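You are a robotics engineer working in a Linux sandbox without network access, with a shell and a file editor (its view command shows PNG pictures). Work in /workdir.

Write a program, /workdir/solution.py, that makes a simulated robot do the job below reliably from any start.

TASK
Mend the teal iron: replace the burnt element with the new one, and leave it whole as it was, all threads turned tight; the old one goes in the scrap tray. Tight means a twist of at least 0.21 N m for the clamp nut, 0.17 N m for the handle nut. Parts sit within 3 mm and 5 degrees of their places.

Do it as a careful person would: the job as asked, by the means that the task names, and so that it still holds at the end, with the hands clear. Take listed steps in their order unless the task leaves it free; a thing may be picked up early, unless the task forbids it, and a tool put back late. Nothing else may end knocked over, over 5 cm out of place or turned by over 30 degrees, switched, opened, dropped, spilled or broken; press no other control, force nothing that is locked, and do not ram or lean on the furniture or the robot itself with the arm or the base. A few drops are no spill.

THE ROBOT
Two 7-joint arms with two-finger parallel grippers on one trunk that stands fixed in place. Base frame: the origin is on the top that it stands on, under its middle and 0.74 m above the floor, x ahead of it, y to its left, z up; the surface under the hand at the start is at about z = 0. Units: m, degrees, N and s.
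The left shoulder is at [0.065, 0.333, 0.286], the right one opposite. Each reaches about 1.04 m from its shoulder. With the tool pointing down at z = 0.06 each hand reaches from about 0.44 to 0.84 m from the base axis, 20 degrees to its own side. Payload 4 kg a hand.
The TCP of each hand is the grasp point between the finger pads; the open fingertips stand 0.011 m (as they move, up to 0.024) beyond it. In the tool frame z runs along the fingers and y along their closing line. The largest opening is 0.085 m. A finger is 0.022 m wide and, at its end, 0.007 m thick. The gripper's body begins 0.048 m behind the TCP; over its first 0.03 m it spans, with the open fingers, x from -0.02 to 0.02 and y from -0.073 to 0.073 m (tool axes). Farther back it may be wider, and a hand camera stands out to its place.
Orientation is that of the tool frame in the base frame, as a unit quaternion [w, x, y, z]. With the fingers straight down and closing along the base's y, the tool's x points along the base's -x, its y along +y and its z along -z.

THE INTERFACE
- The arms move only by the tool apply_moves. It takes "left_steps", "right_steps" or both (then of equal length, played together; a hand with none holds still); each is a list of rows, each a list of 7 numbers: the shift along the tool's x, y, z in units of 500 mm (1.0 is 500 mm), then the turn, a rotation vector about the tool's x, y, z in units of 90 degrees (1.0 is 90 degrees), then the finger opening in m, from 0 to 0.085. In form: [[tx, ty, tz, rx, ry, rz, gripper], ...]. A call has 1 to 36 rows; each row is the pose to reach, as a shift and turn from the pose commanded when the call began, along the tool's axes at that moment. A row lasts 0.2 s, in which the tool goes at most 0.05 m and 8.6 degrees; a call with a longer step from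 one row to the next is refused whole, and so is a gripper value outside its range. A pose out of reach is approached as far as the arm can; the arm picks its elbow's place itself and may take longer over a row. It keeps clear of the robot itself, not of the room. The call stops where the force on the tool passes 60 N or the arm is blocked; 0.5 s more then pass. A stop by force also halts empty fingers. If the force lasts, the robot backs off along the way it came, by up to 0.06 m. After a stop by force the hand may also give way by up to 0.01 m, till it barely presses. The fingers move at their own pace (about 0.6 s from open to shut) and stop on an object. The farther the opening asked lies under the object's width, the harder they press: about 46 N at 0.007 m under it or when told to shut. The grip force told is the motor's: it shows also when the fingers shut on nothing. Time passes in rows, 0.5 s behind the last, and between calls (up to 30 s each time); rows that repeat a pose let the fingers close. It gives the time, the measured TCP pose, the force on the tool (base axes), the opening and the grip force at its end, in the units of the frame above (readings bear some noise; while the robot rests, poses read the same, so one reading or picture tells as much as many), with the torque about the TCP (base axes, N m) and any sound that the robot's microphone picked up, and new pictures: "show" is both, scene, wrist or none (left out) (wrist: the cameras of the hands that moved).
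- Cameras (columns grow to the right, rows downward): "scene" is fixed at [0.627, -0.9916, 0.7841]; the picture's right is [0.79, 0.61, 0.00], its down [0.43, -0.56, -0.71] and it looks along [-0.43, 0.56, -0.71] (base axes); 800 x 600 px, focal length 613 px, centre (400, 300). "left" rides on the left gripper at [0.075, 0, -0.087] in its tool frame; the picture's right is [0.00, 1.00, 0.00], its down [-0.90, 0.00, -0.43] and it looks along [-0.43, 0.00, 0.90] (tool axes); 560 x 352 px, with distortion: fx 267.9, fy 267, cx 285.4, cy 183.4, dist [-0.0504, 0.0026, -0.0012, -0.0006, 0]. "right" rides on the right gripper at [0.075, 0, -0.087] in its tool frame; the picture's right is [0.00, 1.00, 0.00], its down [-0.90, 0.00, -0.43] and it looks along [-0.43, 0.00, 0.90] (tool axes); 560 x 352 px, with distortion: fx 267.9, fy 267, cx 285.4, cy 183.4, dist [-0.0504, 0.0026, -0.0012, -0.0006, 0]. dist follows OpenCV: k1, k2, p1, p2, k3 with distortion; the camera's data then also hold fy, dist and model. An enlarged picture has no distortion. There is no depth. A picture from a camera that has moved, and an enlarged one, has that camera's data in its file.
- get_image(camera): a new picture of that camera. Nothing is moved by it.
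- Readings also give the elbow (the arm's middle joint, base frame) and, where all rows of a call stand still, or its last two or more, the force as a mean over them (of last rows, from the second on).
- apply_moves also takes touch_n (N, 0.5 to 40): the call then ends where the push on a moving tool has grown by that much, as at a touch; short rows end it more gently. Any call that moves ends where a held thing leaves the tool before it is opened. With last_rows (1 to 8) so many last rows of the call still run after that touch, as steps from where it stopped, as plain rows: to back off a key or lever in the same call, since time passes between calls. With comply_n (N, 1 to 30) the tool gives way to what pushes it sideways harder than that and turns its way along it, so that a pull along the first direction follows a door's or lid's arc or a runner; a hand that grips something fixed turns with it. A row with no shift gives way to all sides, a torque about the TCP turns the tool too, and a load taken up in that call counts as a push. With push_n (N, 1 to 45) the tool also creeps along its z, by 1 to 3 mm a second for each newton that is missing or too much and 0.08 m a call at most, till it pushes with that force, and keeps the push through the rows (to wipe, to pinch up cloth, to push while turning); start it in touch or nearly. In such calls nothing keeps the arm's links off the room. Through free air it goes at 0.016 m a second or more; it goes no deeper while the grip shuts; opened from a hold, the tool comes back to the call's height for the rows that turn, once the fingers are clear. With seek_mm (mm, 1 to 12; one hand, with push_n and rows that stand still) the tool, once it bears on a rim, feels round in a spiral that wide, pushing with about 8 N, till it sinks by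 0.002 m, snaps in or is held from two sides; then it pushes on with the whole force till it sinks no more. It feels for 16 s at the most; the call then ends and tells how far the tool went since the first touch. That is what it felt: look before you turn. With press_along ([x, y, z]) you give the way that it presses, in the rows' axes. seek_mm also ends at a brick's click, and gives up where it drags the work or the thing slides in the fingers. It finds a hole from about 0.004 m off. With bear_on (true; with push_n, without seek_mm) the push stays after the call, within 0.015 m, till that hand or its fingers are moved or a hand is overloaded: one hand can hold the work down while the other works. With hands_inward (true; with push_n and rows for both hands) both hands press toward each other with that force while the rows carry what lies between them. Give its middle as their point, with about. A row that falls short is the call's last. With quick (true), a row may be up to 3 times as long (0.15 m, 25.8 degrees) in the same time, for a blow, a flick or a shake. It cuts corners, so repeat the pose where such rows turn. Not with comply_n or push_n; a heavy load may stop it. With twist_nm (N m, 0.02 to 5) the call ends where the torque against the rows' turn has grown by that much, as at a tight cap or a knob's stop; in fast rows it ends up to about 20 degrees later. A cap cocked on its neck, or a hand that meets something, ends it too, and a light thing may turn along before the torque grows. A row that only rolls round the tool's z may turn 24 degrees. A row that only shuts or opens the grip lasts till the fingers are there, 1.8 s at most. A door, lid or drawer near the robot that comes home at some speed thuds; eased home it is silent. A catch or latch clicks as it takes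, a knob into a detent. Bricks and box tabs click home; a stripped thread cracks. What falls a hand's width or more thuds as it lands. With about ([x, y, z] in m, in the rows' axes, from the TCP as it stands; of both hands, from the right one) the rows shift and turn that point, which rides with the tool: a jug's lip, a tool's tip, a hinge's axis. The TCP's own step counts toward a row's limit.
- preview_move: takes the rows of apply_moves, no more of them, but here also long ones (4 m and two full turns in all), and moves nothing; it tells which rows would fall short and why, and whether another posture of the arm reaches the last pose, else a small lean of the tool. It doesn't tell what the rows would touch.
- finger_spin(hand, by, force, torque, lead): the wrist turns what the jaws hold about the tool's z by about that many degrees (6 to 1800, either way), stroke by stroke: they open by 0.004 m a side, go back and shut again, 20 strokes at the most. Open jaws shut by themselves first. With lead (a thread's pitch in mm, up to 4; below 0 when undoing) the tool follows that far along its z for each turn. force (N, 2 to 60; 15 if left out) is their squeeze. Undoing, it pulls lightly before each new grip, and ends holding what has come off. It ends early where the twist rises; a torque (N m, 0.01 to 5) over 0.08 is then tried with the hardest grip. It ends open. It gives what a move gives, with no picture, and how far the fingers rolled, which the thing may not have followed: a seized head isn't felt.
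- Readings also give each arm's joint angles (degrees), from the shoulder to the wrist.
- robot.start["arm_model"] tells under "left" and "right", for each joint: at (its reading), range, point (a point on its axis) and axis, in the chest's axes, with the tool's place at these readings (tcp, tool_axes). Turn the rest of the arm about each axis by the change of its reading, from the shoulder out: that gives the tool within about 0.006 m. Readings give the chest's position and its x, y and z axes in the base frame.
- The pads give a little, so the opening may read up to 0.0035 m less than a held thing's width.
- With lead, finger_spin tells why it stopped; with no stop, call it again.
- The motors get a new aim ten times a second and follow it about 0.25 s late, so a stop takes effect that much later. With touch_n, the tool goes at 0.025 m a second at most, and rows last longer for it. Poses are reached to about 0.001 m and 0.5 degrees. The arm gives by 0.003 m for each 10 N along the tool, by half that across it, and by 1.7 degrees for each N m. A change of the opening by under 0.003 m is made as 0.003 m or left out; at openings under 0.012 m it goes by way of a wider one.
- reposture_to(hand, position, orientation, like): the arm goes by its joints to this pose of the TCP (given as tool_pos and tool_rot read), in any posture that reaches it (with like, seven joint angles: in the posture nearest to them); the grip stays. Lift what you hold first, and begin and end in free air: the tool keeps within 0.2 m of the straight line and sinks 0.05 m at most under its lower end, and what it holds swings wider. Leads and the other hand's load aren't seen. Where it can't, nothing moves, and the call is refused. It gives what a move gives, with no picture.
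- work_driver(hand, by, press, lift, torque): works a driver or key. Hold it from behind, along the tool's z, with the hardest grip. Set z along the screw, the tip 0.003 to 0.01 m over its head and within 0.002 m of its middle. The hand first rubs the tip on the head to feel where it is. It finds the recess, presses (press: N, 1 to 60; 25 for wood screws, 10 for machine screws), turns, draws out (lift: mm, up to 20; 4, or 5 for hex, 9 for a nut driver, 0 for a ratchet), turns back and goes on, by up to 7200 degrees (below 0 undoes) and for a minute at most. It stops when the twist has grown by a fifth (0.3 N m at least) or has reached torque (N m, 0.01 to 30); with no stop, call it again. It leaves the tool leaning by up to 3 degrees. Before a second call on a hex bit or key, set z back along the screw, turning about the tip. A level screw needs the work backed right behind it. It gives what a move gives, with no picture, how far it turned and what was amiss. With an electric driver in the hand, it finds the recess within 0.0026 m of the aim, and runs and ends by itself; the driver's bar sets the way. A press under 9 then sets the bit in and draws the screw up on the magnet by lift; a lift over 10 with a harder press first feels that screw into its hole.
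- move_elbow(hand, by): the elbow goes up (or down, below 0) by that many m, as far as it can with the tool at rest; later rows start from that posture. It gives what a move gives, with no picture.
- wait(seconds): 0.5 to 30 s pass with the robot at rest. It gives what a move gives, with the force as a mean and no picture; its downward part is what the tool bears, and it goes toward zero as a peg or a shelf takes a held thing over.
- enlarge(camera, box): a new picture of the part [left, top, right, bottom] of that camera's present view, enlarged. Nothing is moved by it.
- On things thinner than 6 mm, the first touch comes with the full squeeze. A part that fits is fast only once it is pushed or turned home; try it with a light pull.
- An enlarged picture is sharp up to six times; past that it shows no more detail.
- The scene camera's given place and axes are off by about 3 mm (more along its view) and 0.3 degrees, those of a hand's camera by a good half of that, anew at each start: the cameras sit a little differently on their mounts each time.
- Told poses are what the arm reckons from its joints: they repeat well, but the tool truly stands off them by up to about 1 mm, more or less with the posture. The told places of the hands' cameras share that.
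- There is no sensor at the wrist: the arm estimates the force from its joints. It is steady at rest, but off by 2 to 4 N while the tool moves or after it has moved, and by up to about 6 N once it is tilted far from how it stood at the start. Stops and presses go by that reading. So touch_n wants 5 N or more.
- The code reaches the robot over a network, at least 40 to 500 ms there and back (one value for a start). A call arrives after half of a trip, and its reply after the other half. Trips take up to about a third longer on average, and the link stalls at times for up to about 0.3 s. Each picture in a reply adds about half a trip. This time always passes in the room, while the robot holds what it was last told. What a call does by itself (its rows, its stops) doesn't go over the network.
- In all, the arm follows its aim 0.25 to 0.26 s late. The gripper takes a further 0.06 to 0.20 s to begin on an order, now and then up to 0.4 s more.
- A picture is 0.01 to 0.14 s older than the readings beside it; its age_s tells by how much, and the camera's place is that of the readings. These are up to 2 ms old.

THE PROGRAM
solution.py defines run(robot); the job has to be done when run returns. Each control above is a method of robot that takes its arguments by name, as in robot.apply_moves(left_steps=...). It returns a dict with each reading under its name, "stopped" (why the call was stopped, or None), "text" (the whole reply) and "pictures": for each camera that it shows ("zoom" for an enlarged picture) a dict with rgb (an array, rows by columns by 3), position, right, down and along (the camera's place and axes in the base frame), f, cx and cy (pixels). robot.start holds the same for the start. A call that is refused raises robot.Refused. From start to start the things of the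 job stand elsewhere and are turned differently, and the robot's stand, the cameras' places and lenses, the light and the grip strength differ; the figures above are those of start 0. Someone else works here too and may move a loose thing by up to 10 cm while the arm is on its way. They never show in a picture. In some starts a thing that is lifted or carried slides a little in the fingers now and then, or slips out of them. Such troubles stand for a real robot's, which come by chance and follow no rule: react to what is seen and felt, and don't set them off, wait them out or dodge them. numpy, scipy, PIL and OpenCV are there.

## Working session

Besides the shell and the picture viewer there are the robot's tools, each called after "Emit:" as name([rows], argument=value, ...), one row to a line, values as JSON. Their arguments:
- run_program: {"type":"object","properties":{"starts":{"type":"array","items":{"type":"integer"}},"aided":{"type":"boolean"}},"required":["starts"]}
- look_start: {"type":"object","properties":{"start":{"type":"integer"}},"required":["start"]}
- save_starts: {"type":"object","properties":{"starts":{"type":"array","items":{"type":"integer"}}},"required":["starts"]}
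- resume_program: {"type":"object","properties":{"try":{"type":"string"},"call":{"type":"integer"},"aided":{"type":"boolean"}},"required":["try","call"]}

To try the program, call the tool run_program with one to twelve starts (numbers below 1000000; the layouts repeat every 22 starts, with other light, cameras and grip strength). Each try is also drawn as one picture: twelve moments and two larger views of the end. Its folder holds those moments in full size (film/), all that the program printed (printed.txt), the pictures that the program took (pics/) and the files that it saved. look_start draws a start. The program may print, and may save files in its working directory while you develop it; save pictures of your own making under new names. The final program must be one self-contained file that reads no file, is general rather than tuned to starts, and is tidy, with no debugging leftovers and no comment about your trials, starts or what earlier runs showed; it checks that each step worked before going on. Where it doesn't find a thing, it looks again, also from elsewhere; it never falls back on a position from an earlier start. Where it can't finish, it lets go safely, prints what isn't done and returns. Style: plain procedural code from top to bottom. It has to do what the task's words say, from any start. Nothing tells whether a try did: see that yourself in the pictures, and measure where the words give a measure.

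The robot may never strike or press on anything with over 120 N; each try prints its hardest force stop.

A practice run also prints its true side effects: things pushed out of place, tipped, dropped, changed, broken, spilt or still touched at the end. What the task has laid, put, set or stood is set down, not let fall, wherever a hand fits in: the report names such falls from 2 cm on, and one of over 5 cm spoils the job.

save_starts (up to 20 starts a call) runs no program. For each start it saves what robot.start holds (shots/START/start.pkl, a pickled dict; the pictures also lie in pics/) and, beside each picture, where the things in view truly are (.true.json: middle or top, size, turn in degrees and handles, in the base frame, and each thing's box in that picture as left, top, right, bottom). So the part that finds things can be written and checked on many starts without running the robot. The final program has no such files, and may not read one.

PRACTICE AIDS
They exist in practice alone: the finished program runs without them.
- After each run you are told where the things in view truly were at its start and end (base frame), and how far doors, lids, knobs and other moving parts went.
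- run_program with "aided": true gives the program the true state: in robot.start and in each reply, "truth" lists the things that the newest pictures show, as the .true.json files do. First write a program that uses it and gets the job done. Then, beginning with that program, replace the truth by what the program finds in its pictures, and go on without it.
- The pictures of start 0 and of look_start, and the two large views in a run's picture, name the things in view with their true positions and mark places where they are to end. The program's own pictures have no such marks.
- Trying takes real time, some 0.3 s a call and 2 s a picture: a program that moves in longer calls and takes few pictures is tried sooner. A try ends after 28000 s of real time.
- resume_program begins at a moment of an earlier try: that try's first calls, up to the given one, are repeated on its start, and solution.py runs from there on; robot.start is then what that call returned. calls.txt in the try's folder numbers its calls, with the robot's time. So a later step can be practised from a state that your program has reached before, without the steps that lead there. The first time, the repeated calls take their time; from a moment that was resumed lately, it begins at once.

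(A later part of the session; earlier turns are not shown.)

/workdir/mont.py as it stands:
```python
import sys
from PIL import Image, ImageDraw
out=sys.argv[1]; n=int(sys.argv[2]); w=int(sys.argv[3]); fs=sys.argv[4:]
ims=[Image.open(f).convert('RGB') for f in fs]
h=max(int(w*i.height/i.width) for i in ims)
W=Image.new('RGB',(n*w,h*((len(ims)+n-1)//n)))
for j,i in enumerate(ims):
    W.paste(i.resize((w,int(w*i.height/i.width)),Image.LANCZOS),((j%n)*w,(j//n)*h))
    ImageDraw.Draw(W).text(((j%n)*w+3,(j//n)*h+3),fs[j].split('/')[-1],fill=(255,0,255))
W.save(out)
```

Emit:
run_program(starts=[18,20,4,1,5,7], aided=true)

```text
start 18: the program ran to its end; ended at 44 s after 38 calls; force stops 0; side effects: none; picture: runs/009_start18/film.png
truly, at the start (base frame, m): new element middle [0.185, 0.045, 0.012], turned -177.0 degrees; iron hood middle [0.2, -0.238, 0.039], turned 90.0 degrees; iron handle middle [0.2, -0.242, 0.091], turned 90.0 degrees; heat knob middle [0.2, -0.242, 0.069], turned 90.0 degrees; handle nut middle [0.2, -0.299, 0.127], turned 90.0 degrees; handle nut middle [0.2, -0.185, 0.127], turned 90.0 degrees; scrap tray top [0.225, -0.49, 0.004], turned 104.0 degrees; cockerel latch middle [0.29, -0.64, 0.037], turned 90.0 degrees; scrap tray middle [0.225, -0.49, 0.011], turned 104.0 degrees; hinge pin middle [0.291, -0.72, 0.012], turned 90.0 degrees; brass nut middle [0.19, -0.63, 0.007], turned -90.0 degrees
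truly, at the end (base frame, m): new element middle [0.185, 0.045, 0.012], turned -177.0 degrees; iron hood middle [0.2, -0.238, 0.039], turned 90.0 degrees; iron handle middle [0.2, -0.242, 0.091], turned 90.0 degrees; heat knob middle [0.2, -0.242, 0.069], turned 90.0 degrees; handle nut middle [0.2, -0.299, 0.127], turned 90.0 degrees; handle nut middle [0.2, -0.185, 0.127], turned 90.0 degrees; scrap tray top [0.225, -0.49, 0.004], turned 104.0 degrees; cockerel latch middle [0.29, -0.64, 0.037], turned 90.0 degrees; scrap tray middle [0.225, -0.49, 0.011], turned 104.0 degrees; hinge pin middle [0.291, -0.72, 0.012], turned 90.0 degrees; brass nut middle [0.19, -0.63, 0.007], turned -90.0 degrees
k': False} pos [0.3739, -0.503, 0.3943] F [0.6, -2.1, -0.9] T [0.08, 0.2, 0.14] w 0.0851 g 0.2 q [22.7, 48.3, 124.0, 85.9, -44.7, 117.4, -175.3] stop None ['right hand out of reach, approached as far as the arm can: row 4 (row 4: joint 6, 7 at its end (1 is at the shoulder); short by 0.002 m and 12.0 degrees)']
[16.7] apply_moves {'quick': False} pos [0.3734, -0.5031, 0.3946] F [-0.8, -0.7, -0.4] T [0.18, 0.14, 0.18] w 0.0851 g 0.1 q [17.3, 7.1, 54.3, 85.5, -5.8, 90.3, -107.0] stop None []
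[19.1] apply_moves {'quick': True} pos [0.3737, -0.5035, 0.3945] F [-2.0, -2.9, 1.3] T [0.4, 0.04, 0.19] w 0.0851 g 0.1 q [22.7, 48.5, 124.3, 85.9, -44.7, 117.4, -175.3] stop None []
[21.4] apply_moves {'quick': True} pos [0.3735, -0.5031, 0.3947] F [-0.1, 0.1, -0.8] T [0.02, 0.07, 0.24] w 0.0851 g 0.1 q [16.7, 6.9, 53.1, 85.5, -5.4, 90.1, -107.5] stop None []
WALL roll 15.5 01:14:32
[22.4] apply_moves {} pos [0.3733, -0.5032, 0.3946] F [0.3, 0.2, -0.5] T [-0.05, 0.11, 0.22] w 0.0851 g 0.1 q [16.9, 6.8, 53.3, 85.6, -5.4, 90.1, -107.8] stop None []
[24.9] apply_moves {} pos [0.3734, -0.5032, 0.3945] F [0.3, 0.2, -0.6] T [-0.04, 0.1, 0.21] w 0.0395 g 0.0 q [16.9, 6.9, 53.3, 85.6, -5.4, 90.1, -107.8] stop None []
[26.7] apply_moves {} pos [0.3734, -0.5032, 0.3945] F [0.2, 0.3, -0.4] T [-0.05, 0.09, 0.21] w 0.0249 g 0.1 q [16.9, 6.9, 53.3, 85.6, -5.4, 90.1, -107.8] stop None []
[28.5] apply_moves {} pos [0.3734, -0.5032, 0.3945] F [0.1, 0.3, -0.5] T [-0.05, 0.08, 0.2] w 0.0 g 35.5 q [16.9, 6.9, 53.3, 85.6, -5.4, 90.1, -107.8] stop None []
[31.1] apply_moves {} pos [0.3748, -0.5024, 0.3959] F [1.1, -0.6, -0.5] T [-0.13, 0.43, -0.03] w 0.0847 g 0.0 q [11.0, 6.7, 46.4, 84.9, -4.8, 90.5, -54.7] stop None []
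[32.1] apply_moves {} pos [0.375, -0.5022, 0.3958] F [1.2, -0.6, -0.4] T [-0.12, 0.42, -0.03] w 0.0847 g 0.1 q [11.0, 6.7, 46.4, 84.9, -4.8, 90.5, -54.8] stop None []
[34.0] apply_moves {} pos [0.375, -0.5022, 0.3958] F [1.2, -0.6, -0.4] T [-0.12, 0.42, -0.04] w 0.0401 g 0.0 q [11.0, 6.7, 46.4, 84.9, -4.8, 90.5, -54.8] stop None []
[36.0] apply_moves {} pos [0.375, -0.5022, 0.3958] F [1.3, -0.6, -0.4] T [-0.13, 0.43, -0.04] w 0.0253 g 0.1 q [11.0, 6.7, 46.4, 84.9, -4.8, 90.5, -54.8] stop None []
[37.6] apply_moves {} pos [0.375, -0.5022, 0.3958] F [1.4, -0.6, -0.6] T [-0.13, 0.45, -0.03] w 0.0 g 32.8 q [11.0, 6.7, 46.4, 84.9, -4.8, 90.5, -54.8] stop None []
WALL zooms 35.7 01:14:52
WALL images 41.4 01:14:58
WALL enl 45.4 01:15:02
every row is in reach
WALL prev 47.0 01:15:04

start 20: the program ran to its end; ended at 31 s after 38 calls; force stops 0; side effects: none; picture: runs/009_start20/film.png
truly, at the start (base frame, m): new element middle [0.205, -0.082, 0.012], turned 166.0 degrees; iron hood middle [0.2, -0.288, 0.039], turned 90.0 degrees; iron handle middle [0.2, -0.292, 0.091], turned 90.0 degrees; heat knob middle [0.2, -0.292, 0.069], turned 90.0 degrees; handle nut middle [0.2, -0.349, 0.127], turned 90.0 degrees; handle nut middle [0.2, -0.235, 0.127], turned 90.0 degrees; scrap tray top [0.221, -0.511, 0.004], turned 106.0 degrees; cockerel latch middle [0.29, -0.69, 0.037], turned 90.0 degrees; scrap tray middle [0.221, -0.511, 0.011], turned 106.0 degrees; blue reel middle [0.3, 0.13, 0.021], turned -90.0 degrees
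truly, at the end (base frame, m): new element middle [0.205, -0.082, 0.012], turned 166.0 degrees; iron hood middle [0.2, -0.288, 0.039], turned 90.0 degrees; iron handle middle [0.2, -0.292, 0.091], turned 90.0 degrees; heat knob middle [0.2, -0.292, 0.069], turned 90.0 degrees; handle nut middle [0.2, -0.349, 0.127], turned 90.0 degrees; handle nut middle [0.2, -0.235, 0.127], turned 90.0 degrees; scrap tray top [0.221, -0.511, 0.004], turned 106.0 degrees; cockerel latch middle [0.29, -0.69, 0.037], turned 90.0 degrees; scrap tray middle [0.221, -0.511, 0.011], turned 106.0 degrees; blue reel middle [0.3, 0.13, 0.021], turned -90.0 degrees
k': False} pos [0.4213, -0.4643, 0.3766] F [0.8, -0.7, -0.8] T [0.07, 0.06, 0.04] w 0.0851 g 0.1 q [27.7, 51.3, 121.2, 84.4, -48.8, 117.4, -175.3] stop None ['right hand out of reach, approached as far as the arm can: row 4 (row 4: joint 6, 7 at its end (1 is at the shoulder); short by 0.001 m and 22.0 degrees)']
[14.5] apply_moves {'quick': False} pos [0.4216, -0.4649, 0.3761] F [-0.2, 0.0, -0.2] T [-0.07, -0.04, 0.03] w 0.0851 g 0.0 q [9.4, 10.7, 37.4, 83.7, -6.2, 87.9, -106.3] stop None []
[16.6] apply_moves {'quick': True} pos [0.4222, -0.4641, 0.377] F [0.9, -0.2, 0.3] T [0.04, 0.21, 0.13] w 0.0851 g 0.0 q [27.8, 51.3, 121.4, 84.5, -49.0, 117.4, -175.3] stop None []
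[18.6] apply_moves {'quick': True} pos [0.4214, -0.4647, 0.3762] F [0.2, -0.4, -1.9] T [-0.03, 0.12, 0.09] w 0.0851 g 0.1 q [9.5, 10.7, 37.7, 83.7, -6.3, 87.9, -106.2] stop None []
WALL roll 13.8 01:14:31
[19.4] apply_moves {} pos [0.4214, -0.4644, 0.3762] F [0.6, 0.0, -1.6] T [-0.1, 0.19, 0.09] w 0.0851 g 0.0 q [9.7, 10.7, 37.8, 83.8, -6.3, 87.9, -106.5] stop None []
[20.8] apply_moves {} pos [0.4214, -0.4644, 0.3761] F [0.5, 0.1, -1.6] T [-0.11, 0.18, 0.1] w 0.0395 g 0.0 q [9.7, 10.7, 37.8, 83.8, -6.3, 87.9, -106.5] stop None []
[21.9] apply_moves {} pos [0.4214, -0.4644, 0.376] F [0.6, -0.1, -1.6] T [-0.1, 0.19, 0.09] w 0.0248 g 0.0 q [9.7, 10.7, 37.8, 83.8, -6.3, 87.9, -106.5] stop None []
[23.2] apply_moves {} pos [0.4214, -0.4644, 0.376] F [0.6, -0.1, -1.5] T [-0.1, 0.18, 0.08] w 0.0 g 36.2 q [9.7, 10.7, 37.8, 83.8, -6.3, 87.9, -106.5] stop None []
[25.1] apply_moves {} pos [0.4218, -0.4642, 0.3771] F [0.0, 1.1, -0.8] T [-0.25, -0.02, 0.09] w 0.0851 g 0.0 q [4.8, 10.0, 31.6, 83.7, -5.4, 87.6, -63.2] stop None []
[25.8] apply_moves {} pos [0.4219, -0.464, 0.3769] F [-0.1, 1.2, -0.9] T [-0.26, -0.03, 0.09] w 0.0851 g 0.0 q [4.9, 10.0, 31.6, 83.8, -5.4, 87.5, -63.4] stop None []
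[27.1] apply_moves {} pos [0.4219, -0.464, 0.3769] F [-0.1, 1.1, -0.8] T [-0.26, -0.04, 0.09] w 0.0399 g 0.0 q [4.9, 10.0, 31.6, 83.8, -5.4, 87.5, -63.4] stop None []
[28.4] apply_moves {} pos [0.4219, -0.464, 0.3769] F [-0.1, 1.2, -0.8] T [-0.27, -0.03, 0.09] w 0.0248 g 0.1 q [4.9, 10.0, 31.6, 83.8, -5.4, 87.5, -63.4] stop None []
[29.7] apply_moves {} pos [0.4219, -0.464, 0.3769] F [-0.1, 1.2, -0.8] T [-0.26, -0.04, 0.09] w 0.0 g 35.4 q [4.9, 10.0, 31.6, 83.8, -5.4, 87.5, -63.4] stop None []
WALL zooms 32.0 01:14:49
WALL images 35.8 01:14:53
WALL enl 38.7 01:14:56
every row is in reach
WALL prev 39.3 01:14:56

start 4: the program ran to its end; ended at 43 s after 38 calls; force stops 0; side effects: none; picture: runs/009_start4/film.png
truly, at the start (base frame, m): new element middle [0.348, -0.031, 0.012], turned -67.0 degrees; iron hood middle [0.486, -0.275, 0.039], turned 135.0 degrees; iron handle middle [0.489, -0.278, 0.091], turned 135.0 degrees; heat knob middle [0.489, -0.278, 0.069], turned 135.0 degrees; handle nut middle [0.529, -0.318, 0.127], turned 135.0 degrees; handle nut middle [0.449, -0.238, 0.127], turned 135.0 degrees; scrap tray top [0.703, -0.429, 0.004], turned 126.0 degrees; leaflet middle [0.277, -0.542, 0.133], turned 147.0 degrees; reel pin middle [0.205, -0.057, 0.044], turned -45.0 degrees; soleplate middle [0.481, -0.27, 0.07], turned 135.0 degrees; reel pin middle [0.169, -0.022, 0.044], turned -45.0 degrees; blue reel middle [0.261, 0.091, 0.021], turned -45.0 degrees; yellow reel middle [0.208, 0.038, 0.021], turned -45.0 degrees; reel pin middle [0.134, 0.014, 0.044], turned -45.0 degrees
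truly, at the end (base frame, m): new element middle [0.348, -0.031, 0.012], turned -67.0 degrees; iron hood middle [0.486, -0.275, 0.039], turned 135.0 degrees; iron handle middle [0.489, -0.278, 0.091], turned 135.0 degrees; heat knob middle [0.489, -0.278, 0.069], turned 135.0 degrees; handle nut middle [0.529, -0.318, 0.127], turned 135.0 degrees; handle nut middle [0.449, -0.238, 0.127], turned 135.0 degrees; scrap tray top [0.703, -0.429, 0.004], turned 126.0 degrees; leaflet middle [0.277, -0.542, 0.133], turned 147.0 degrees; reel pin middle [0.205, -0.057, 0.044], turned -45.0 degrees; soleplate middle [0.481, -0.27, 0.07], turned 135.0 degrees; reel pin middle [0.169, -0.022, 0.044], turned -45.0 degrees; blue reel middle [0.261, 0.091, 0.021], turned -45.0 degrees; yellow reel middle [0.208, 0.038, 0.021], turned -45.0 degrees; reel pin middle [0.134, 0.014, 0.044], turned -45.0 degrees
ck': False} pos [0.3633, -0.5102, 0.3309] F [0.7, 0.5, 0.3] T [-0.04, 0.08, 0.21] w 0.0853 g 0.1 q [18.1, 59.0, 128.6, 97.2, -49.4, 117.4, -175.3] stop None ['right hand out of reach, approached as far as the arm can: row 5 (row 5: joint 6, 7 at its end (1 is at the shoulder); short by 0.001 m and 24.0 degrees)']
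[17.4] apply_moves {'quick': False} pos [0.3631, -0.5103, 0.3316] F [0.8, -0.2, -1.1] T [0.2, -0.01, 0.06] w 0.0853 g 0.1 q [19.2, 7.9, 58.3, 96.9, -7.0, 79.0, -116.3] stop None []
[19.6] apply_moves {'quick': True} pos [0.363, -0.5101, 0.3312] F [2.1, 1.3, -0.8] T [-0.07, 0.3, 0.24] w 0.0853 g 0.1 q [18.2, 59.0, 128.5, 97.1, -49.3, 117.4, -175.4] stop None []
[21.9] apply_moves {'quick': True} pos [0.3626, -0.5112, 0.3308] F [0.5, -1.2, -0.5] T [0.17, -0.03, 0.06] w 0.0853 g 0.1 q [18.3, 7.9, 57.3, 96.9, -6.8, 78.9, -116.1] stop None []
WALL roll 17.0 01:14:48
[22.8] apply_moves {} pos [0.3626, -0.5112, 0.3307] F [0.6, -1.1, -0.4] T [0.13, -0.04, 0.05] w 0.0853 g 0.1 q [18.4, 7.9, 57.4, 97.0, -6.8, 78.9, -116.4] stop None []
[25.0] apply_moves {} pos [0.3626, -0.5112, 0.3307] F [0.6, -1.0, -0.4] T [0.12, -0.04, 0.05] w 0.0395 g 0.0 q [18.4, 7.9, 57.4, 97.0, -6.8, 78.9, -116.4] stop None []
[26.7] apply_moves {} pos [0.3626, -0.5112, 0.3307] F [0.7, -1.1, -0.4] T [0.15, -0.01, 0.05] w 0.0247 g 0.0 q [18.4, 7.9, 57.4, 97.0, -6.8, 78.9, -116.4] stop None []
[28.5] apply_moves {} pos [0.3626, -0.5112, 0.3307] F [0.6, -1.1, -0.4] T [0.16, -0.04, 0.06] w 0.0 g 35.8 q [18.4, 7.9, 57.4, 97.0, -6.8, 78.9, -116.4] stop None []
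[31.4] apply_moves {} pos [0.3648, -0.5091, 0.3318] F [2.5, -1.3, -1.0] T [0.11, 0.3, 0.12] w 0.0848 g 0.2 q [11.0, 6.8, 47.5, 96.6, -5.1, 78.7, -52.7] stop None []
[32.5] apply_moves {} pos [0.3644, -0.5094, 0.3316] F [2.5, -1.5, -1.1] T [0.16, 0.34, 0.13] w 0.0848 g 0.1 q [11.0, 6.8, 47.6, 96.7, -5.1, 78.6, -52.9] stop None []
[34.3] apply_moves {} pos [0.3644, -0.5094, 0.3315] F [2.5, -1.5, -1.0] T [0.17, 0.35, 0.14] w 0.0403 g 0.0 q [11.0, 6.8, 47.6, 96.7, -5.1, 78.6, -52.9] stop None []
[35.9] apply_moves {} pos [0.3644, -0.5094, 0.3315] F [2.5, -1.5, -1.0] T [0.16, 0.34, 0.13] w 0.0252 g 0.1 q [11.0, 6.8, 47.6, 96.7, -5.1, 78.6, -52.9] stop None []
[37.6] apply_moves {} pos [0.3644, -0.5094, 0.3315] F [2.5, -1.5, -1.0] T [0.15, 0.33, 0.14] w 0.0 g 32.4 q [11.0, 6.8, 47.6, 96.7, -5.1, 78.6, -52.9] stop None []
WALL zooms 37.2 01:15:08
WALL images 41.2 01:15:12
WALL enl 44.1 01:15:15
every row is in reach
WALL prev 45.3 01:15:16

start 1: the program ran to its end; ended at 39 s after 38 calls; force stops 0; side effects: none; picture: runs/009_start1/film.png
truly, at the start (base frame, m): new element middle [0.339, -0.054, 0.012], turned 162.0 degrees; iron hood middle [0.486, -0.275, 0.039], turned 135.0 degrees; iron handle middle [0.489, -0.278, 0.091], turned 135.0 degrees; heat knob middle [0.489, -0.278, 0.069], turned 135.0 degrees; handle nut middle [0.529, -0.318, 0.127], turned 135.0 degrees; handle nut middle [0.449, -0.238, 0.127], turned 135.0 degrees; scrap tray top [0.657, -0.467, 0.004], turned 159.0 degrees; leaflet middle [0.336, -0.554, 0.133], turned 121.0 degrees; soleplate middle [0.481, -0.27, 0.07], turned 135.0 degrees; blue reel middle [0.261, 0.091, 0.021], turned -45.0 degrees; reel pin middle [0.205, -0.057, 0.044], turned -45.0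 degrees; scrap tray middle [0.657, -0.467, 0.011], turned 159.0 degrees; yellow reel middle [0.208, 0.038, 0.021], turned -45.0 degrees
truly, at the end (base frame, m): new element middle [0.339, -0.054, 0.012], turned 162.0 degrees; iron hood middle [0.486, -0.275, 0.039], turned 135.0 degrees; iron handle middle [0.489, -0.278, 0.091], turned 135.0 degrees; heat knob middle [0.489, -0.278, 0.069], turned 135.0 degrees; handle nut middle [0.529, -0.318, 0.127], turned 135.0 degrees; handle nut middle [0.449, -0.238, 0.127], turned 135.0 degrees; scrap tray top [0.657, -0.467, 0.004], turned 159.0 degrees; leaflet middle [0.336, -0.554, 0.133], turned 121.0 degrees; soleplate middle [0.481, -0.27, 0.07], turned 135.0 degrees; blue reel middle [0.261, 0.091, 0.021], turned -45.0 degrees; reel pin middle [0.205, -0.057, 0.044], turned -45.0 degrees; scrap tray middle [0.657, -0.467, 0.011], turned 159.0 degrees; yellow reel middle [0.208, 0.038, 0.021], turned -45.0 degrees
[0.4172, -0.4666, 0.3825] F [-1.9, 0.0, -1.2] T [0.21, -0.1, 0.01] w 0.0853 g 0.0 q [27.7, 50.0, 120.9, 84.0, -48.0, 117.3, -175.2] stop None ['right hand out of reach, approached as far as the arm can: row 4 (row 4: joint 6, 7 at its end (1 is at the shoulder); short by 0.001 m and 22.0 degrees)']
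[15.6] apply_moves {'quick': False} pos [0.4177, -0.4659, 0.383] F [-0.4, -1.2, 1.2] T [0.36, 0.15, -0.03] w 0.0853 g 0.1 q [9.2, 10.1, 37.6, 83.1, -6.2, 89.0, -105.5] stop None []
[17.8] apply_moves {'quick': True} pos [0.4187, -0.4655, 0.3831] F [-1.4, -1.0, -0.5] T [0.29, -0.04, -0.01] w 0.0853 g 0.0 q [27.9, 50.1, 121.0, 83.8, -48.0, 117.3, -175.7] stop None []
[20.1] apply_moves {'quick': True} pos [0.4177, -0.4664, 0.3831] F [-0.3, -1.5, -0.9] T [0.32, 0.03, -0.22] w 0.0853 g 0.0 q [9.3, 10.1, 37.9, 83.1, -6.3, 89.0, -105.7] stop None []
WALL roll 16.1 01:14:48
[21.1] apply_moves {} pos [0.4178, -0.4664, 0.3831] F [-0.2, -1.1, -1.2] T [0.25, 0.06, -0.23] w 0.0853 g 0.1 q [9.4, 10.1, 38.0, 83.1, -6.3, 89.0, -105.7] stop None []
[23.1] apply_moves {} pos [0.4177, -0.4661, 0.383] F [0.0, -1.4, -0.5] T [0.36, 0.04, -0.24] w 0.0404 g 0.2 q [9.5, 10.1, 38.0, 83.1, -6.2, 89.0, -105.8] stop None []
[24.6] apply_moves {} pos [0.4177, -0.466, 0.3829] F [0.0, -1.2, -0.4] T [0.33, 0.04, -0.23] w 0.0256 g 0.0 q [9.5, 10.1, 38.0, 83.1, -6.2, 89.0, -105.8] stop None []
[26.3] apply_moves {} pos [0.4177, -0.4661, 0.3829] F [0.1, -1.4, -0.4] T [0.35, 0.04, -0.23] w 0.0 g 30.3 q [9.5, 10.1, 38.0, 83.1, -6.2, 89.0, -105.8] stop None []
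[28.6] apply_moves {} pos [0.4198, -0.464, 0.3845] F [-1.5, -1.6, -0.7] T [0.38, -0.07, -0.07] w 0.0853 g 0.0 q [5.2, 9.5, 31.9, 82.9, -5.1, 88.5, -63.6] stop None []
[29.5] apply_moves {} pos [0.4198, -0.4639, 0.3846] F [-1.4, -1.4, -0.8] T [0.38, -0.06, -0.07] w 0.0853 g 0.0 q [5.2, 9.5, 31.9, 83.0, -5.1, 88.5, -63.8] stop None []
[31.3] apply_moves {} pos [0.4198, -0.4639, 0.3846] F [-1.4, -1.5, -0.8] T [0.39, -0.07, -0.08] w 0.0396 g 0.0 q [5.2, 9.5, 31.9, 83.0, -5.1, 88.5, -63.8] stop None []
[32.8] apply_moves {} pos [0.4198, -0.4639, 0.3846] F [-1.3, -1.4, -0.7] T [0.38, -0.06, -0.08] w 0.0248 g 0.1 q [5.2, 9.5, 31.9, 83.0, -5.1, 88.5, -63.8] stop None []
[34.5] apply_moves {} pos [0.4198, -0.4639, 0.3846] F [-1.3, -1.5, -0.8] T [0.39, -0.06, -0.07] w 0.0 g 30.6 q [5.2, 9.5, 31.9, 83.0, -5.1, 88.5, -63.8] stop None []
WALL zooms 35.2 01:15:07
WALL images 39.0 01:15:11
WALL enl 41.8 01:15:14
every row is in reach
WALL prev 43.0 01:15:15

start 5: the program ran to its end; ended at 34 s after 38 calls; force stops 0; side effects: none; picture: runs/009_start5/film.png
truly, at the start (base frame, m): new element middle [0.403, -0.09, 0.012], turned -117.0 degrees; iron hood middle [0.486, -0.275, 0.039], turned 135.0 degrees; iron handle middle [0.489, -0.278, 0.091], turned 135.0 degrees; heat knob middle [0.489, -0.278, 0.069], turned 135.0 degrees; handle nut middle [0.529, -0.318, 0.127], turned 135.0 degrees; handle nut middle [0.449, -0.238, 0.127], turned 135.0 degrees; scrap tray top [0.691, -0.436, 0.004], turned 155.0 degrees; leaflet middle [0.352, -0.528, 0.133], turned 133.0 degrees; soleplate middle [0.481, -0.27, 0.07], turned 135.0 degrees; blue reel middle [0.261, 0.091, 0.021], turned -45.0 degrees; reel pin middle [0.205, -0.057, 0.044], turned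 -45.0 degrees; yellow reel middle [0.208, 0.038, 0.021], turned -45.0 degrees; scrap tray middle [0.691, -0.436, 0.011], turned 155.0 degrees
truly, at the end (base frame, m): new element middle [0.403, -0.09, 0.012], turned -117.0 degrees; iron hood middle [0.486, -0.275, 0.039], turned 135.0 degrees; iron handle middle [0.489, -0.278, 0.091], turned 135.0 degrees; heat knob middle [0.489, -0.278, 0.069], turned 135.0 degrees; handle nut middle [0.529, -0.318, 0.127], turned 135.0 degrees; handle nut middle [0.449, -0.238, 0.127], turned 135.0 degrees; scrap tray top [0.691, -0.436, 0.004], turned 155.0 degrees; leaflet middle [0.352, -0.528, 0.133], turned 133.0 degrees; soleplate middle [0.481, -0.27, 0.07], turned 135.0 degrees; blue reel middle [0.261, 0.091, 0.021], turned -45.0 degrees; reel pin middle [0.205, -0.057, 0.044], turned -45.0 degrees; yellow reel middle [0.208, 0.038, 0.021], turned -45.0 degrees; scrap tray middle [0.691, -0.436, 0.011], turned 155.0 degrees
 pos [0.3751, -0.5014, 0.319] F [-0.5, -1.1, 0.1] T [0.19, -0.27, 0.11] w 0.0853 g 0.0 q [19.4, 60.8, 128.1, 98.1, -51.0, 117.4, -175.2] stop None ['right hand out of reach, approached as far as the arm can: row 5 (row 5: joint 6, 7 at its end (1 is at the shoulder); short by 0.002 m and 25.0 degrees)']
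[16.4] apply_moves {'quick': False} pos [0.3755, -0.5014, 0.3196] F [-0.5, -1.2, 0.4] T [0.15, -0.15, -0.1] w 0.0853 g 0.0 q [16.1, 8.9, 52.9, 97.8, -7.5, 76.8, -116.7] stop None []
[19.1] apply_moves {'quick': True} pos [0.3742, -0.5021, 0.3191] F [-0.6, -0.3, -0.8] T [0.06, -0.15, -0.07] w 0.0853 g 0.1 q [19.2, 60.5, 127.9, 98.2, -51.1, 117.4, -175.3] stop None []
[21.1] apply_moves {'quick': True} pos [0.3741, -0.5025, 0.3196] F [-1.6, -1.2, -0.4] T [0.22, -0.37, -0.04] w 0.0853 g 0.0 q [16.1, 8.9, 53.2, 97.8, -7.5, 76.9, -116.1] stop None []
WALL roll 16.6 01:14:33
[21.9] apply_moves {} pos [0.374, -0.5023, 0.3196] F [-1.2, -1.1, -0.9] T [0.19, -0.35, -0.03] w 0.0853 g 0.0 q [16.3, 8.9, 53.4, 97.8, -7.5, 76.9, -116.3] stop None []
[23.3] apply_moves {} pos [0.374, -0.5023, 0.3194] F [-1.2, -1.2, -0.8] T [0.21, -0.33, -0.04] w 0.0397 g 0.0 q [16.3, 8.9, 53.4, 97.8, -7.5, 76.9, -116.3] stop None []
[24.5] apply_moves {} pos [0.374, -0.5023, 0.3194] F [-1.1, -1.1, -0.8] T [0.21, -0.32, -0.03] w 0.0249 g 0.0 q [16.3, 8.9, 53.4, 97.8, -7.5, 76.9, -116.3] stop None []
[25.6] apply_moves {} pos [0.374, -0.5023, 0.3194] F [-1.2, -1.2, -0.9] T [0.22, -0.33, -0.04] w 0.0 g 40.5 q [16.3, 8.9, 53.4, 97.8, -7.5, 76.9, -116.3] stop None []
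[28.1] apply_moves {} pos [0.3772, -0.5004, 0.3195] F [-0.6, 0.1, -1.0] T [0.0, -0.23, 0.0] w 0.0853 g 0.1 q [8.7, 8.3, 43.3, 97.2, -5.8, 76.9, -54.3] stop None []
[28.8] apply_moves {} pos [0.3772, -0.5003, 0.3195] F [-0.6, 0.0, -0.9] T [0.05, -0.24, 0.01] w 0.0853 g 0.0 q [8.7, 8.3, 43.4, 97.2, -5.8, 76.9, -54.4] stop None []
[30.1] apply_moves {} pos [0.3772, -0.5003, 0.3195] F [-0.7, 0.0, -0.9] T [0.02, -0.25, 0.0] w 0.0403 g 0.0 q [8.7, 8.3, 43.4, 97.2, -5.8, 76.9, -54.4] stop None []
[31.1] apply_moves {} pos [0.3772, -0.5003, 0.3195] F [-0.6, 0.0, -0.9] T [0.03, -0.25, -0.01] w 0.0252 g 0.1 q [8.7, 8.3, 43.4, 97.2, -5.8, 76.9, -54.4] stop None []
[32.4] apply_moves {} pos [0.3772, -0.5003, 0.3195] F [-0.7, 0.0, -0.9] T [0.02, -0.25, 0.0] w 0.0 g 37.8 q [8.7, 8.3, 43.4, 97.2, -5.8, 76.9, -54.4] stop None []
WALL zooms 34.6 01:14:51
WALL images 37.7 01:14:54
WALL enl 41.2 01:14:58
every row is in reach
WALL prev 42.0 01:14:59

start 7: the program ran to its end; ended at 38 s after 38 calls; force stops 0; side effects: none; picture: runs/009_start7/film.png
truly, at the start (base frame, m): new element middle [0.352, -0.055, 0.012], turned -35.0 degrees; iron hood middle [0.487, -0.274, 0.039], turned 135.0 degrees; iron handle middle [0.489, -0.277, 0.091], turned 135.0 degrees; heat knob middle [0.489, -0.277, 0.069], turned 135.0 degrees; handle nut middle [0.53, -0.317, 0.127], turned 135.0 degrees; handle nut middle [0.449, -0.237, 0.127], turned 135.0 degrees; scrap tray top [0.631, -0.418, 0.004], turned 129.0 degrees; leaflet middle [0.303, -0.512, 0.133], turned 146.0 degrees; scrap tray middle [0.631, -0.418, 0.011], turned 129.0 degrees; soleplate middle [0.481, -0.269, 0.07], turned 135.0 degrees; grip pillar middle [0.707, -0.608, 0.023], turned -45.0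 degrees; wooden grip middle [0.672, -0.693, 0.012], turned 135.0 degrees; brass nut middle [0.757, -0.558, 0.007], turned -45.0 degrees; blue reel middle [0.262, 0.092, 0.021], turned -45.0 degrees; reel pin middle [0.205, -0.056, 0.044], turned -45.0 degrees; grip pillar middle [0.757, -0.657, 0.023], turned -45.0 degrees
truly, at the end (base frame, m): new element middle [0.352, -0.055, 0.012], turned -35.0 degrees; iron hood middle [0.487, -0.274, 0.039], turned 135.0 degrees; iron handle middle [0.489, -0.277, 0.091], turned 135.0 degrees; heat knob middle [0.489, -0.277, 0.069], turned 135.0 degrees; handle nut middle [0.53, -0.317, 0.127], turned 135.0 degrees; handle nut middle [0.449, -0.237, 0.127], turned 135.0 degrees; scrap tray top [0.631, -0.418, 0.004], turned 129.0 degrees; leaflet middle [0.303, -0.512, 0.133], turned 146.0 degrees; scrap tray middle [0.631, -0.418, 0.011], turned 129.0 degrees; soleplate middle [0.481, -0.269, 0.07], turned 135.0 degrees; grip pillar middle [0.707, -0.608, 0.023], turned -45.0 degrees; wooden grip middle [0.672, -0.693, 0.012], turned 135.0 degrees; brass nut middle [0.757, -0.558, 0.007], turned -45.0 degrees; blue reel middle [0.262, 0.092, 0.021], turned -45.0 degrees; reel pin middle [0.205, -0.056, 0.044], turned -45.0 degrees; grip pillar middle [0.757, -0.657, 0.023], turned -45.0 degrees
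35, 0.3244] F [-2.5, 0.0, 0.8] T [0.04, -0.34, -0.05] w 0.0853 g 0.0 q [15.5, 59.7, 116.9, 81.2, -60.5, 117.5, -175.6] stop None ['right hand out of reach, approached as far as the arm can: row 4 (row 4: joint 6, 7 at its end (1 is at the shoulder); short by 0.001 m and 20.0 degrees)']
[15.3] apply_moves {'quick': False} pos [0.4676, -0.5233, 0.3246] F [-0.9, 0.2, 0.1] T [-0.03, -0.09, 0.04] w 0.0853 g 0.0 q [-3.1, 20.5, 32.9, 80.6, -11.0, 81.7, -100.1] stop None []
[17.5] apply_moves {'quick': True} pos [0.4679, -0.5229, 0.3247] F [-0.4, 1.9, 0.6] T [-0.32, -0.11, -0.01] w 0.0853 g 0.1 q [15.8, 59.8, 117.1, 81.3, -60.5, 117.3, -175.4] stop None []
[19.8] apply_moves {'quick': True} pos [0.4669, -0.5234, 0.3245] F [-0.6, 0.4, -0.3] T [-0.18, -0.15, 0.03] w 0.0853 g 0.0 q [-3.1, 20.6, 33.1, 80.5, -11.1, 82.0, -100.1] stop None []
WALL roll 14.5 01:14:31
[20.7] apply_moves {} pos [0.4669, -0.5234, 0.3244] F [-0.9, 0.7, -0.1] T [-0.22, -0.2, 0.04] w 0.0853 g 0.0 q [-3.0, 20.7, 33.2, 80.5, -11.2, 82.0, -100.3] stop None []
[22.8] apply_moves {} pos [0.4669, -0.5234, 0.3243] F [-1.0, 0.8, -0.3] T [-0.23, -0.22, 0.04] w 0.0403 g 0.0 q [-3.0, 20.7, 33.2, 80.5, -11.2, 82.0, -100.3] stop None []
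[24.1] apply_moves {} pos [0.4669, -0.5234, 0.3243] F [-0.8, 0.8, -0.1] T [-0.23, -0.18, 0.04] w 0.0255 g 0.1 q [-3.0, 20.7, 33.2, 80.5, -11.2, 82.0, -100.3] stop None []
[25.7] apply_moves {} pos [0.4669, -0.5234, 0.3243] F [-0.9, 0.6, -0.1] T [-0.21, -0.2, 0.04] w 0.0 g 30.7 q [-3.0, 20.7, 33.2, 80.5, -11.2, 82.0, -100.3] stop None []
[28.0] apply_moves {} pos [0.4683, -0.5229, 0.3251] F [-2.0, 0.0, 0.2] T [0.13, -0.3, 0.09] w 0.0853 g 0.1 q [-9.3, 20.0, 23.8, 79.9, -8.0, 81.8, -57.0] stop None []
[28.9] apply_moves {} pos [0.4685, -0.5227, 0.3255] F [-2.0, -0.7, 0.0] T [0.18, -0.29, 0.07] w 0.0853 g 0.1 q [-9.2, 20.0, 23.8, 79.8, -8.0, 81.8, -57.1] stop None []
[30.7] apply_moves {} pos [0.4685, -0.5228, 0.3254] F [-2.0, -0.8, 0.0] T [0.21, -0.3, 0.06] w 0.0395 g 0.1 q [-9.2, 20.0, 23.8, 79.8, -8.0, 81.8, -57.1] stop None []
[32.3] apply_moves {} pos [0.4685, -0.5228, 0.3254] F [-1.9, -0.7, 0.0] T [0.19, -0.28, 0.06] w 0.0247 g 0.0 q [-9.2, 20.0, 23.8, 79.8, -8.0, 81.8, -57.1] stop None []
[33.8] apply_moves {} pos [0.4685, -0.5227, 0.3253] F [-1.9, -0.6, 0.0] T [0.18, -0.28, 0.07] w 0.0 g 31.0 q [-9.2, 20.0, 23.8, 79.9, -8.0, 81.8, -57.1] stop None []
WALL zooms 32.8 01:14:50
WALL images 36.9 01:14:54
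WALL enl 40.5 01:14:57
every row is in reach
WALL prev 42.0 01:14:59
```

```bash
cd /workdir; for d in $(ls -d runs/* | tail -6); do echo $d; grep WALL $d/printed.txt | tr '\n' ' '; echo; done; cut -c1-330 runs/*_start18/printed.txt
```

```text
runs/009_start1
WALL start 0.0 01:14:32 WALL wait10 8.0 01:14:40 WALL roll 16.1 01:14:48 WALL zooms 35.2 01:15:07 WALL images 39.0 01:15:11 WALL enl 41.8 01:15:14 WALL prev 43.0 01:15:15 
runs/009_start18
WALL start 0.0 01:14:17 WALL wait10 6.4 01:14:23 WALL roll 15.5 01:14:32 WALL zooms 35.7 01:14:52 WALL images 41.4 01:14:58 WALL enl 45.4 01:15:02 WALL prev 47.0 01:15:04 
runs/009_start20
WALL start 0.0 01:14:17 WALL wait10 6.7 01:14:24 WALL roll 13.8 01:14:31 WALL zooms 32.0 01:14:49 WALL images 35.8 01:14:53 WALL enl 38.7 01:14:56 WALL prev 39.3 01:14:56 
runs/009_start4
WALL start 0.0 01:14:31 WALL wait10 7.9 01:14:39 WALL roll 17.0 01:14:48 WALL zooms 37.2 01:15:08 WALL images 41.2 01:15:12 WALL enl 44.1 01:15:15 WALL prev 45.3 01:15:16 
runs/009_start5
WALL start 0.0 01:14:17 WALL wait10 7.3 01:14:24 WALL roll 16.6 01:14:33 WALL zooms 34.6 01:14:51 WALL images 37.7 01:14:54 WALL enl 41.2 01:14:58 WALL prev 42.0 01:14:59 
runs/009_start7
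WALL start 0.0 01:14:17 WALL wait10 6.7 01:14:23 WALL roll 14.5 01:14:31 WALL zooms 32.8 01:14:50 WALL images 36.9 01:14:54 WALL enl 40.5 01:14:57 WALL prev 42.0 01:14:59 
WALL start 0.0 01:14:17
[10.7] wait {'seconds': 10} pos [0.3752, -0.5026, 0.3959] F [0.0, 0.0, 0.1] T [0.0, 0.0, 0.0] w 0.0851 g 0.1 q [-1.5, 6.0, 31.5, 84.5, -3.2, 90.3, -147.2] stop None []
WALL wait10 6.4 01:14:23
[14.4] apply_moves {'quick': False} pos [0.3739, -0.503, 0.3943] F [0.6, -2.1, -0.9] T [0.08, 0.2, 0.14] w 0.0851 g 0.2 q [22.7, 48.3, 124.0, 85.9, -44.7, 117.4, -175.3] stop None ['right hand out of reach, approached as far as the arm can: row 4 (row 4: joint 6, 7 at its end (1 is at the shoulder); short by 0.002 m and 12.0 deg
[16.7] apply_moves {'quick': False} pos [0.3734, -0.5031, 0.3946] F [-0.8, -0.7, -0.4] T [0.18, 0.14, 0.18] w 0.0851 g 0.1 q [17.3, 7.1, 54.3, 85.5, -5.8, 90.3, -107.0] stop None []
[19.1] apply_moves {'quick': True} pos [0.3737, -0.5035, 0.3945] F [-2.0, -2.9, 1.3] T [0.4, 0.04, 0.19] w 0.0851 g 0.1 q [22.7, 48.5, 124.3, 85.9, -44.7, 117.4, -175.3] stop None []
[21.4] apply_moves {'quick': True} pos [0.3735, -0.5031, 0.3947] F [-0.1, 0.1, -0.8] T [0.02, 0.07, 0.24] w 0.0851 g 0.1 q [16.7, 6.9, 53.1, 85.5, -5.4, 90.1, -107.5] stop None []
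WALL roll 15.5 01:14:32
[22.4] apply_moves {} pos [0.3733, -0.5032, 0.3946] F [0.3, 0.2, -0.5] T [-0.05, 0.11, 0.22] w 0.0851 g 0.1 q [16.9, 6.8, 53.3, 85.6, -5.4, 90.1, -107.8] stop None []
[24.9] apply_moves {} pos [0.3734, -0.5032, 0.3945] F [0.3, 0.2, -0.6] T [-0.04, 0.1, 0.21] w 0.0395 g 0.0 q [16.9, 6.9, 53.3, 85.6, -5.4, 90.1, -107.8] stop None []
[26.7] apply_moves {} pos [0.3734, -0.5032, 0.3945] F [0.2, 0.3, -0.4] T [-0.05, 0.09, 0.21] w 0.0249 g 0.1 q [16.9, 6.9, 53.3, 85.6, -5.4, 90.1, -107.8] stop None []
[28.5] apply_moves {} pos [0.3734, -0.5032, 0.3945] F [0.1, 0.3, -0.5] T [-0.05, 0.08, 0.2] w 0.0 g 35.5 q [16.9, 6.9, 53.3, 85.6, -5.4, 90.1, -107.8] stop None []
[31.1] apply_moves {} pos [0.3748, -0.5024, 0.3959] F [1.1, -0.6, -0.5] T [-0.13, 0.43, -0.03] w 0.0847 g 0.0 q [11.0, 6.7, 46.4, 84.9, -4.8, 90.5, -54.7] stop None []
[32.1] apply_moves {} pos [0.375, -0.5022, 0.3958] F [1.2, -0.6, -0.4] T [-0.12, 0.42, -0.03] w 0.0847 g 0.1 q [11.0, 6.7, 46.4, 84.9, -4.8, 90.5, -54.8] stop None []
[34.0] apply_moves {} pos [0.375, -0.5022, 0.3958] F [1.2, -0.6, -0.4] T [-0.12, 0.42, -0.04] w 0.0401 g 0.0 q [11.0, 6.7, 46.4, 84.9, -4.8, 90.5, -54.8] stop None []
[36.0] apply_moves {} pos [0.375, -0.5022, 0.3958] F [1.3, -0.6, -0.4] T [-0.13, 0.43, -0.04] w 0.0253 g 0.1 q [11.0, 6.7, 46.4, 84.9, -4.8, 90.5, -54.8] stop None []
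[37.6] apply_moves {} pos [0.375, -0.5022, 0.3958] F [1.4, -0.6, -0.6] T [-0.13, 0.45, -0.03] w 0.0 g 32.8 q [11.0, 6.7, 46.4, 84.9, -4.8, 90.5, -54.8] stop None []
WALL zooms 35.7 01:14:52
WALL images 41.4 01:14:58
WALL enl 45.4 01:15:02
every row is in reach
WALL prev 47.0 01:15:04
```

```bash
cd /workdir; f=($(ls runs/009_start20/pics/*_zoom.png)); g=($(ls runs/009_start18/pics/*_zoom.png)); python3 mont.py pics/m.png 3 660 ${g[0]} ${g[2]} ${g[4]} ${g[6]} ${f[0]} ${f[4]}; echo ${g[@]}; cat ${g[0]%png}json
```

```text
runs/009_start18/pics/011_zoom.png runs/009_start18/pics/013_zoom.png runs/009_start18/pics/015_zoom.png runs/009_start18/pics/018_zoom.png runs/009_start18/pics/021_zoom.png runs/009_start18/pics/024_zoom.png runs/009_start18/pics/026_zoom.png runs/009_start18/pics/028_zoom.png runs/009_start18/pics/035_zoom.png runs/009_start18/pics/036_zoom.png runs/009_start18/pics/037_zoom.png runs/009_start18/pics/038_zoom.png runs/009_start18/pics/039_zoom.png
{"position": [0.5822, 0.8738, 0.4892], "right": [-0.9529, 0.3034, 0.0], "down": [0.084, 0.2637, -0.9609], "along": [-0.2916, -0.9156, -0.2768], "f": 3110.4, "cx": 920.8, "cy": 1132.1, "age_s": 0.107}
```

View /workdir/pics/m.png

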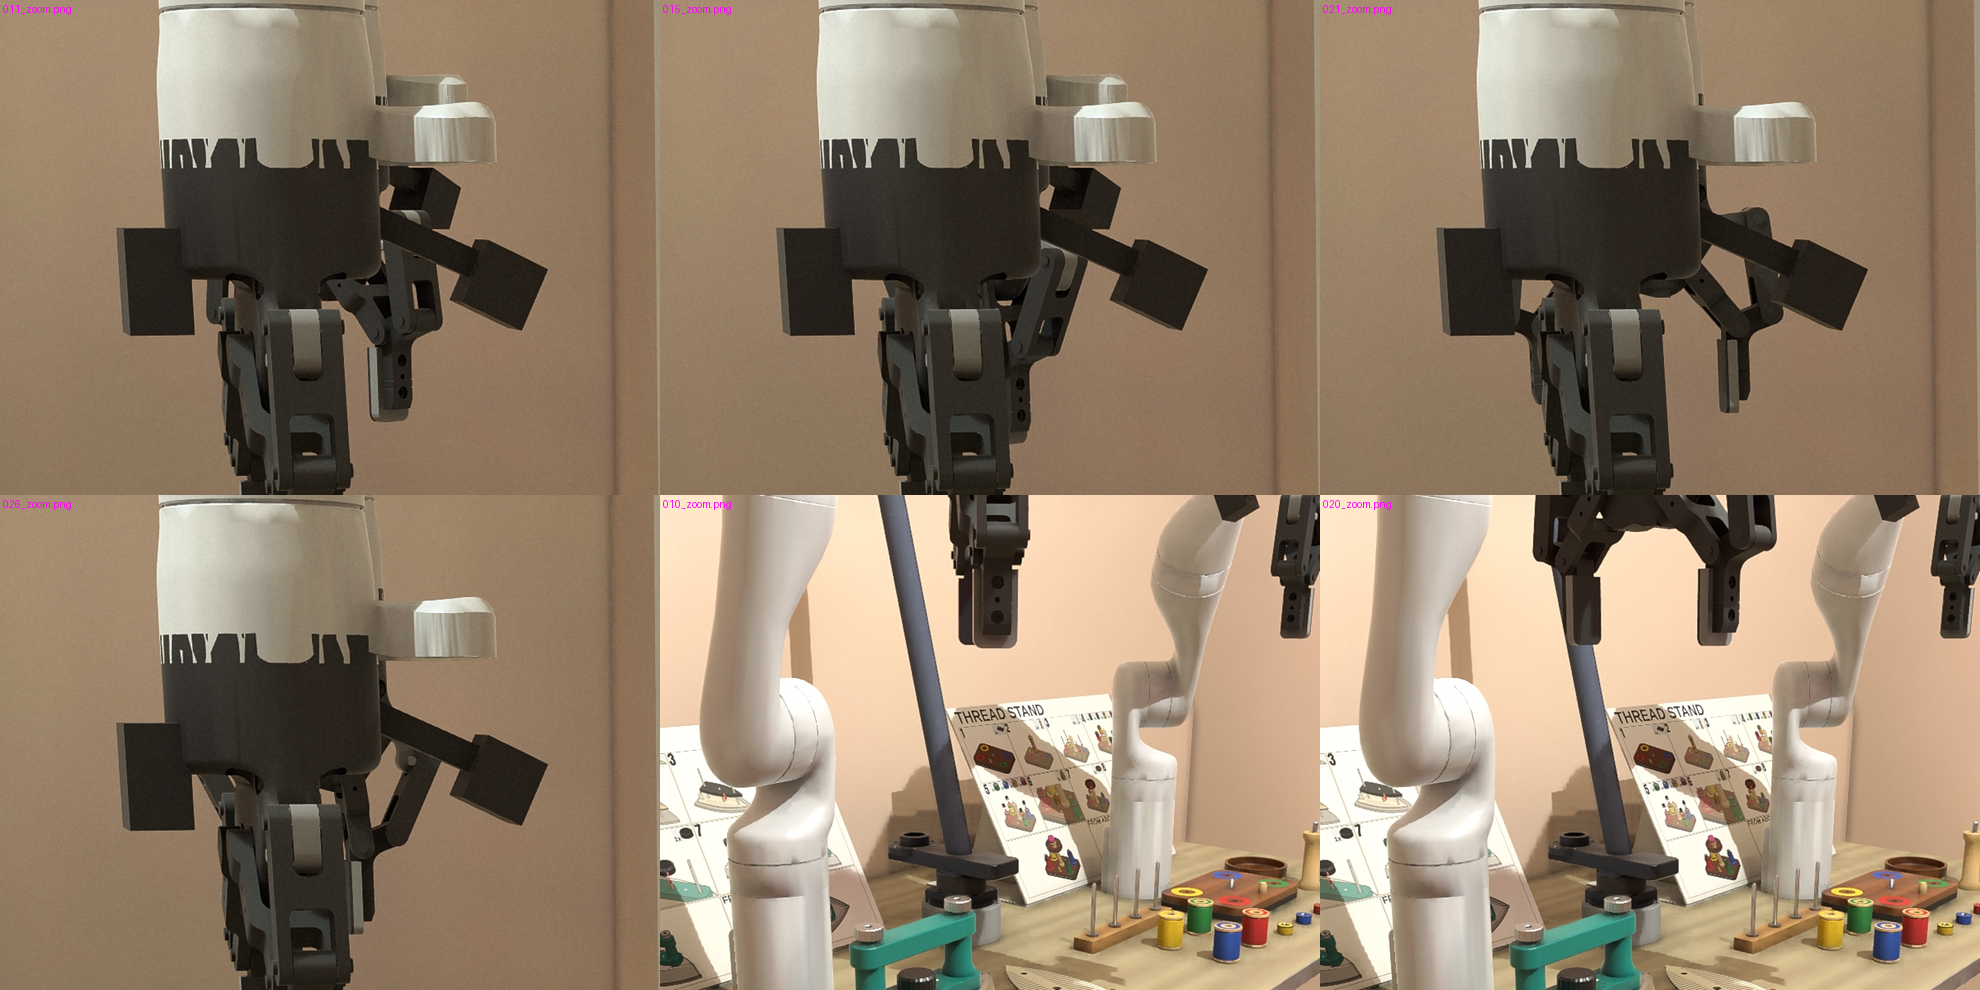

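```bash
cd /workdir; cat > dev/cam.py <<'E'
import numpy as np, json, cv2
from PIL import Image
np.set_printoptions(precision=4,suppress=True,linewidth=200)
def load(f):
    c=json.load(open(f.replace('.png','.json'))); c={k:(np.array(v) if isinstance(v,list) else v) for k,v in c.items()}
    c['rgb']=np.array(Image.open(f).convert('RGB')); return c
def ray(c,u,v): return c['along']+c['right']*(u-c['cx'])/c['f']+c['down']*(v-c['cy'])/c['f']
def hit(c,u,v,n,d):
    r=ray(c,u,v); return c['position']+r*(d-np.dot(n,c['position']))/np.dot(n,r)
def proj(c,P):
    d=np.asarray(P)-c['position']; z=d@c['along']; x=d@c['right']/z; y=d@c['down']/z
    if 'dist' in c:
        k1,k2,p1,p2,k3=c['dist']; r=x*x+y*y; s=1+k1*r+k2*r*r
        x,y=x*s+2*p1*x*y+p2*(r+2*x*x),y*s+p1*(r+2*y*y)+2*p2*x*y
    return np.stack([c['cx']+c['f']*x,c['cy']+c.get('fy',c['f'])*y],-1)
def ortho(c,o,yaw,z,ur,vr,res):
    a=np.radians(yaw);U=np.array([np.cos(a),np.sin(a),0]);V=np.array([-np.sin(a),np.cos(a),0])
    us=np.arange(ur[0],ur[1],res);vs=np.arange(vr[1],vr[0],-res)
    P=np.array([o[0],o[1],z])+us[None,:,None]*U+vs[:,None,None]*V
    m=proj(c,P).astype(np.float32)
    m[(P-c['position'])@c['along']<0.01]=-5
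    return cv2.remap(c['rgb'],m[...,0]-.5,m[...,1]-.5,cv2.INTER_LINEAR)
def grid(im,ur,vr,res,step):
    im=im.copy()
    for u in np.arange(np.ceil(ur[0]/step)*step,ur[1],step):
        x=int(round((u-ur[0])/res)); im[::4,min(x,im.shape[1]-1)]=(255,0,255); cv2.putText(im,f'{u*1000:.0f}',(x+2,12),0,0.4,(0,0,255))
    for v in np.arange(np.ceil(vr[0]/step)*step,vr[1],step):
        y=int(round((vr[1]-v)/res)); im[min(y,im.shape[0]-1),::4]=(255,0,255); cv2.putText(im,f'{v*1000:.0f}',(2,y-2),0,0.4,(0,0,255))
    return im
E
cd dev; python3 -c "
from cam import *
c=load('../runs/009_start18/pics/011_zoom.png');T=np.array([0.4529,-0.078,0.3626])
for nm,dy,pts in (('rear box near',0.017,[(125,228),(180,228),(195,335),(132,335)]),('cam near',0.014,[(490,240),(548,269),(522,330),(463,302)]),('vision',0.04,[(496,163),(496,115),(415,163)]),('body',0,[(163,170),(381,170),(381,270),(157,70),(378,70)]),('knuckle',0.07,[(265,310),(342,310),(352,470)])):
    for u,v in pts:
        p=hit(c,u/.825,v/.825,np.array([0,1,0]),T[1]+dy)-T; print(nm,np.round([-p[0],-p[2]],4))
# bench map
import pickle
ims=[]
for i,o,yaw in ((3,(0.489,-0.277),135),(10,(0.15,-0.542),90),(12,(0.2,-0.292),90)):
    c=load(f'../shots/{i}/pics/000_scene.png'); ims.append(grid(ortho(c,o,yaw,0,(-0.7,0.9),(-0.25,0.45),0.001),(-0.7,0.9),(-0.25,0.45),0.001,0.1))
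Image.fromarray(np.vstack(ims)).save('../pics/m.png')
"
```

```text
rear box near [-0.0598 -0.1157]
rear box near [-0.0413 -0.1156]
rear box near [-0.0384 -0.0796]
rear box near [-0.0598 -0.0799]
cam near [ 0.0679 -0.111 ]
cam near [ 0.0889 -0.1008]
cam near [ 0.0787 -0.0794]
cam near [ 0.0573 -0.0895]
vision [ 0.0653 -0.1372]
vision [ 0.0657 -0.153 ]
vision [ 0.037  -0.1371]
body [-0.0443 -0.1349]
body [ 0.0319 -0.1351]
body [ 0.0305 -0.1005]
body [-0.0443 -0.1679]
body [ 0.0323 -0.169 ]
knuckle [-0.0203 -0.09  ]
knuckle [ 0.0052 -0.0896]
knuckle [ 0.0062 -0.0368]
```

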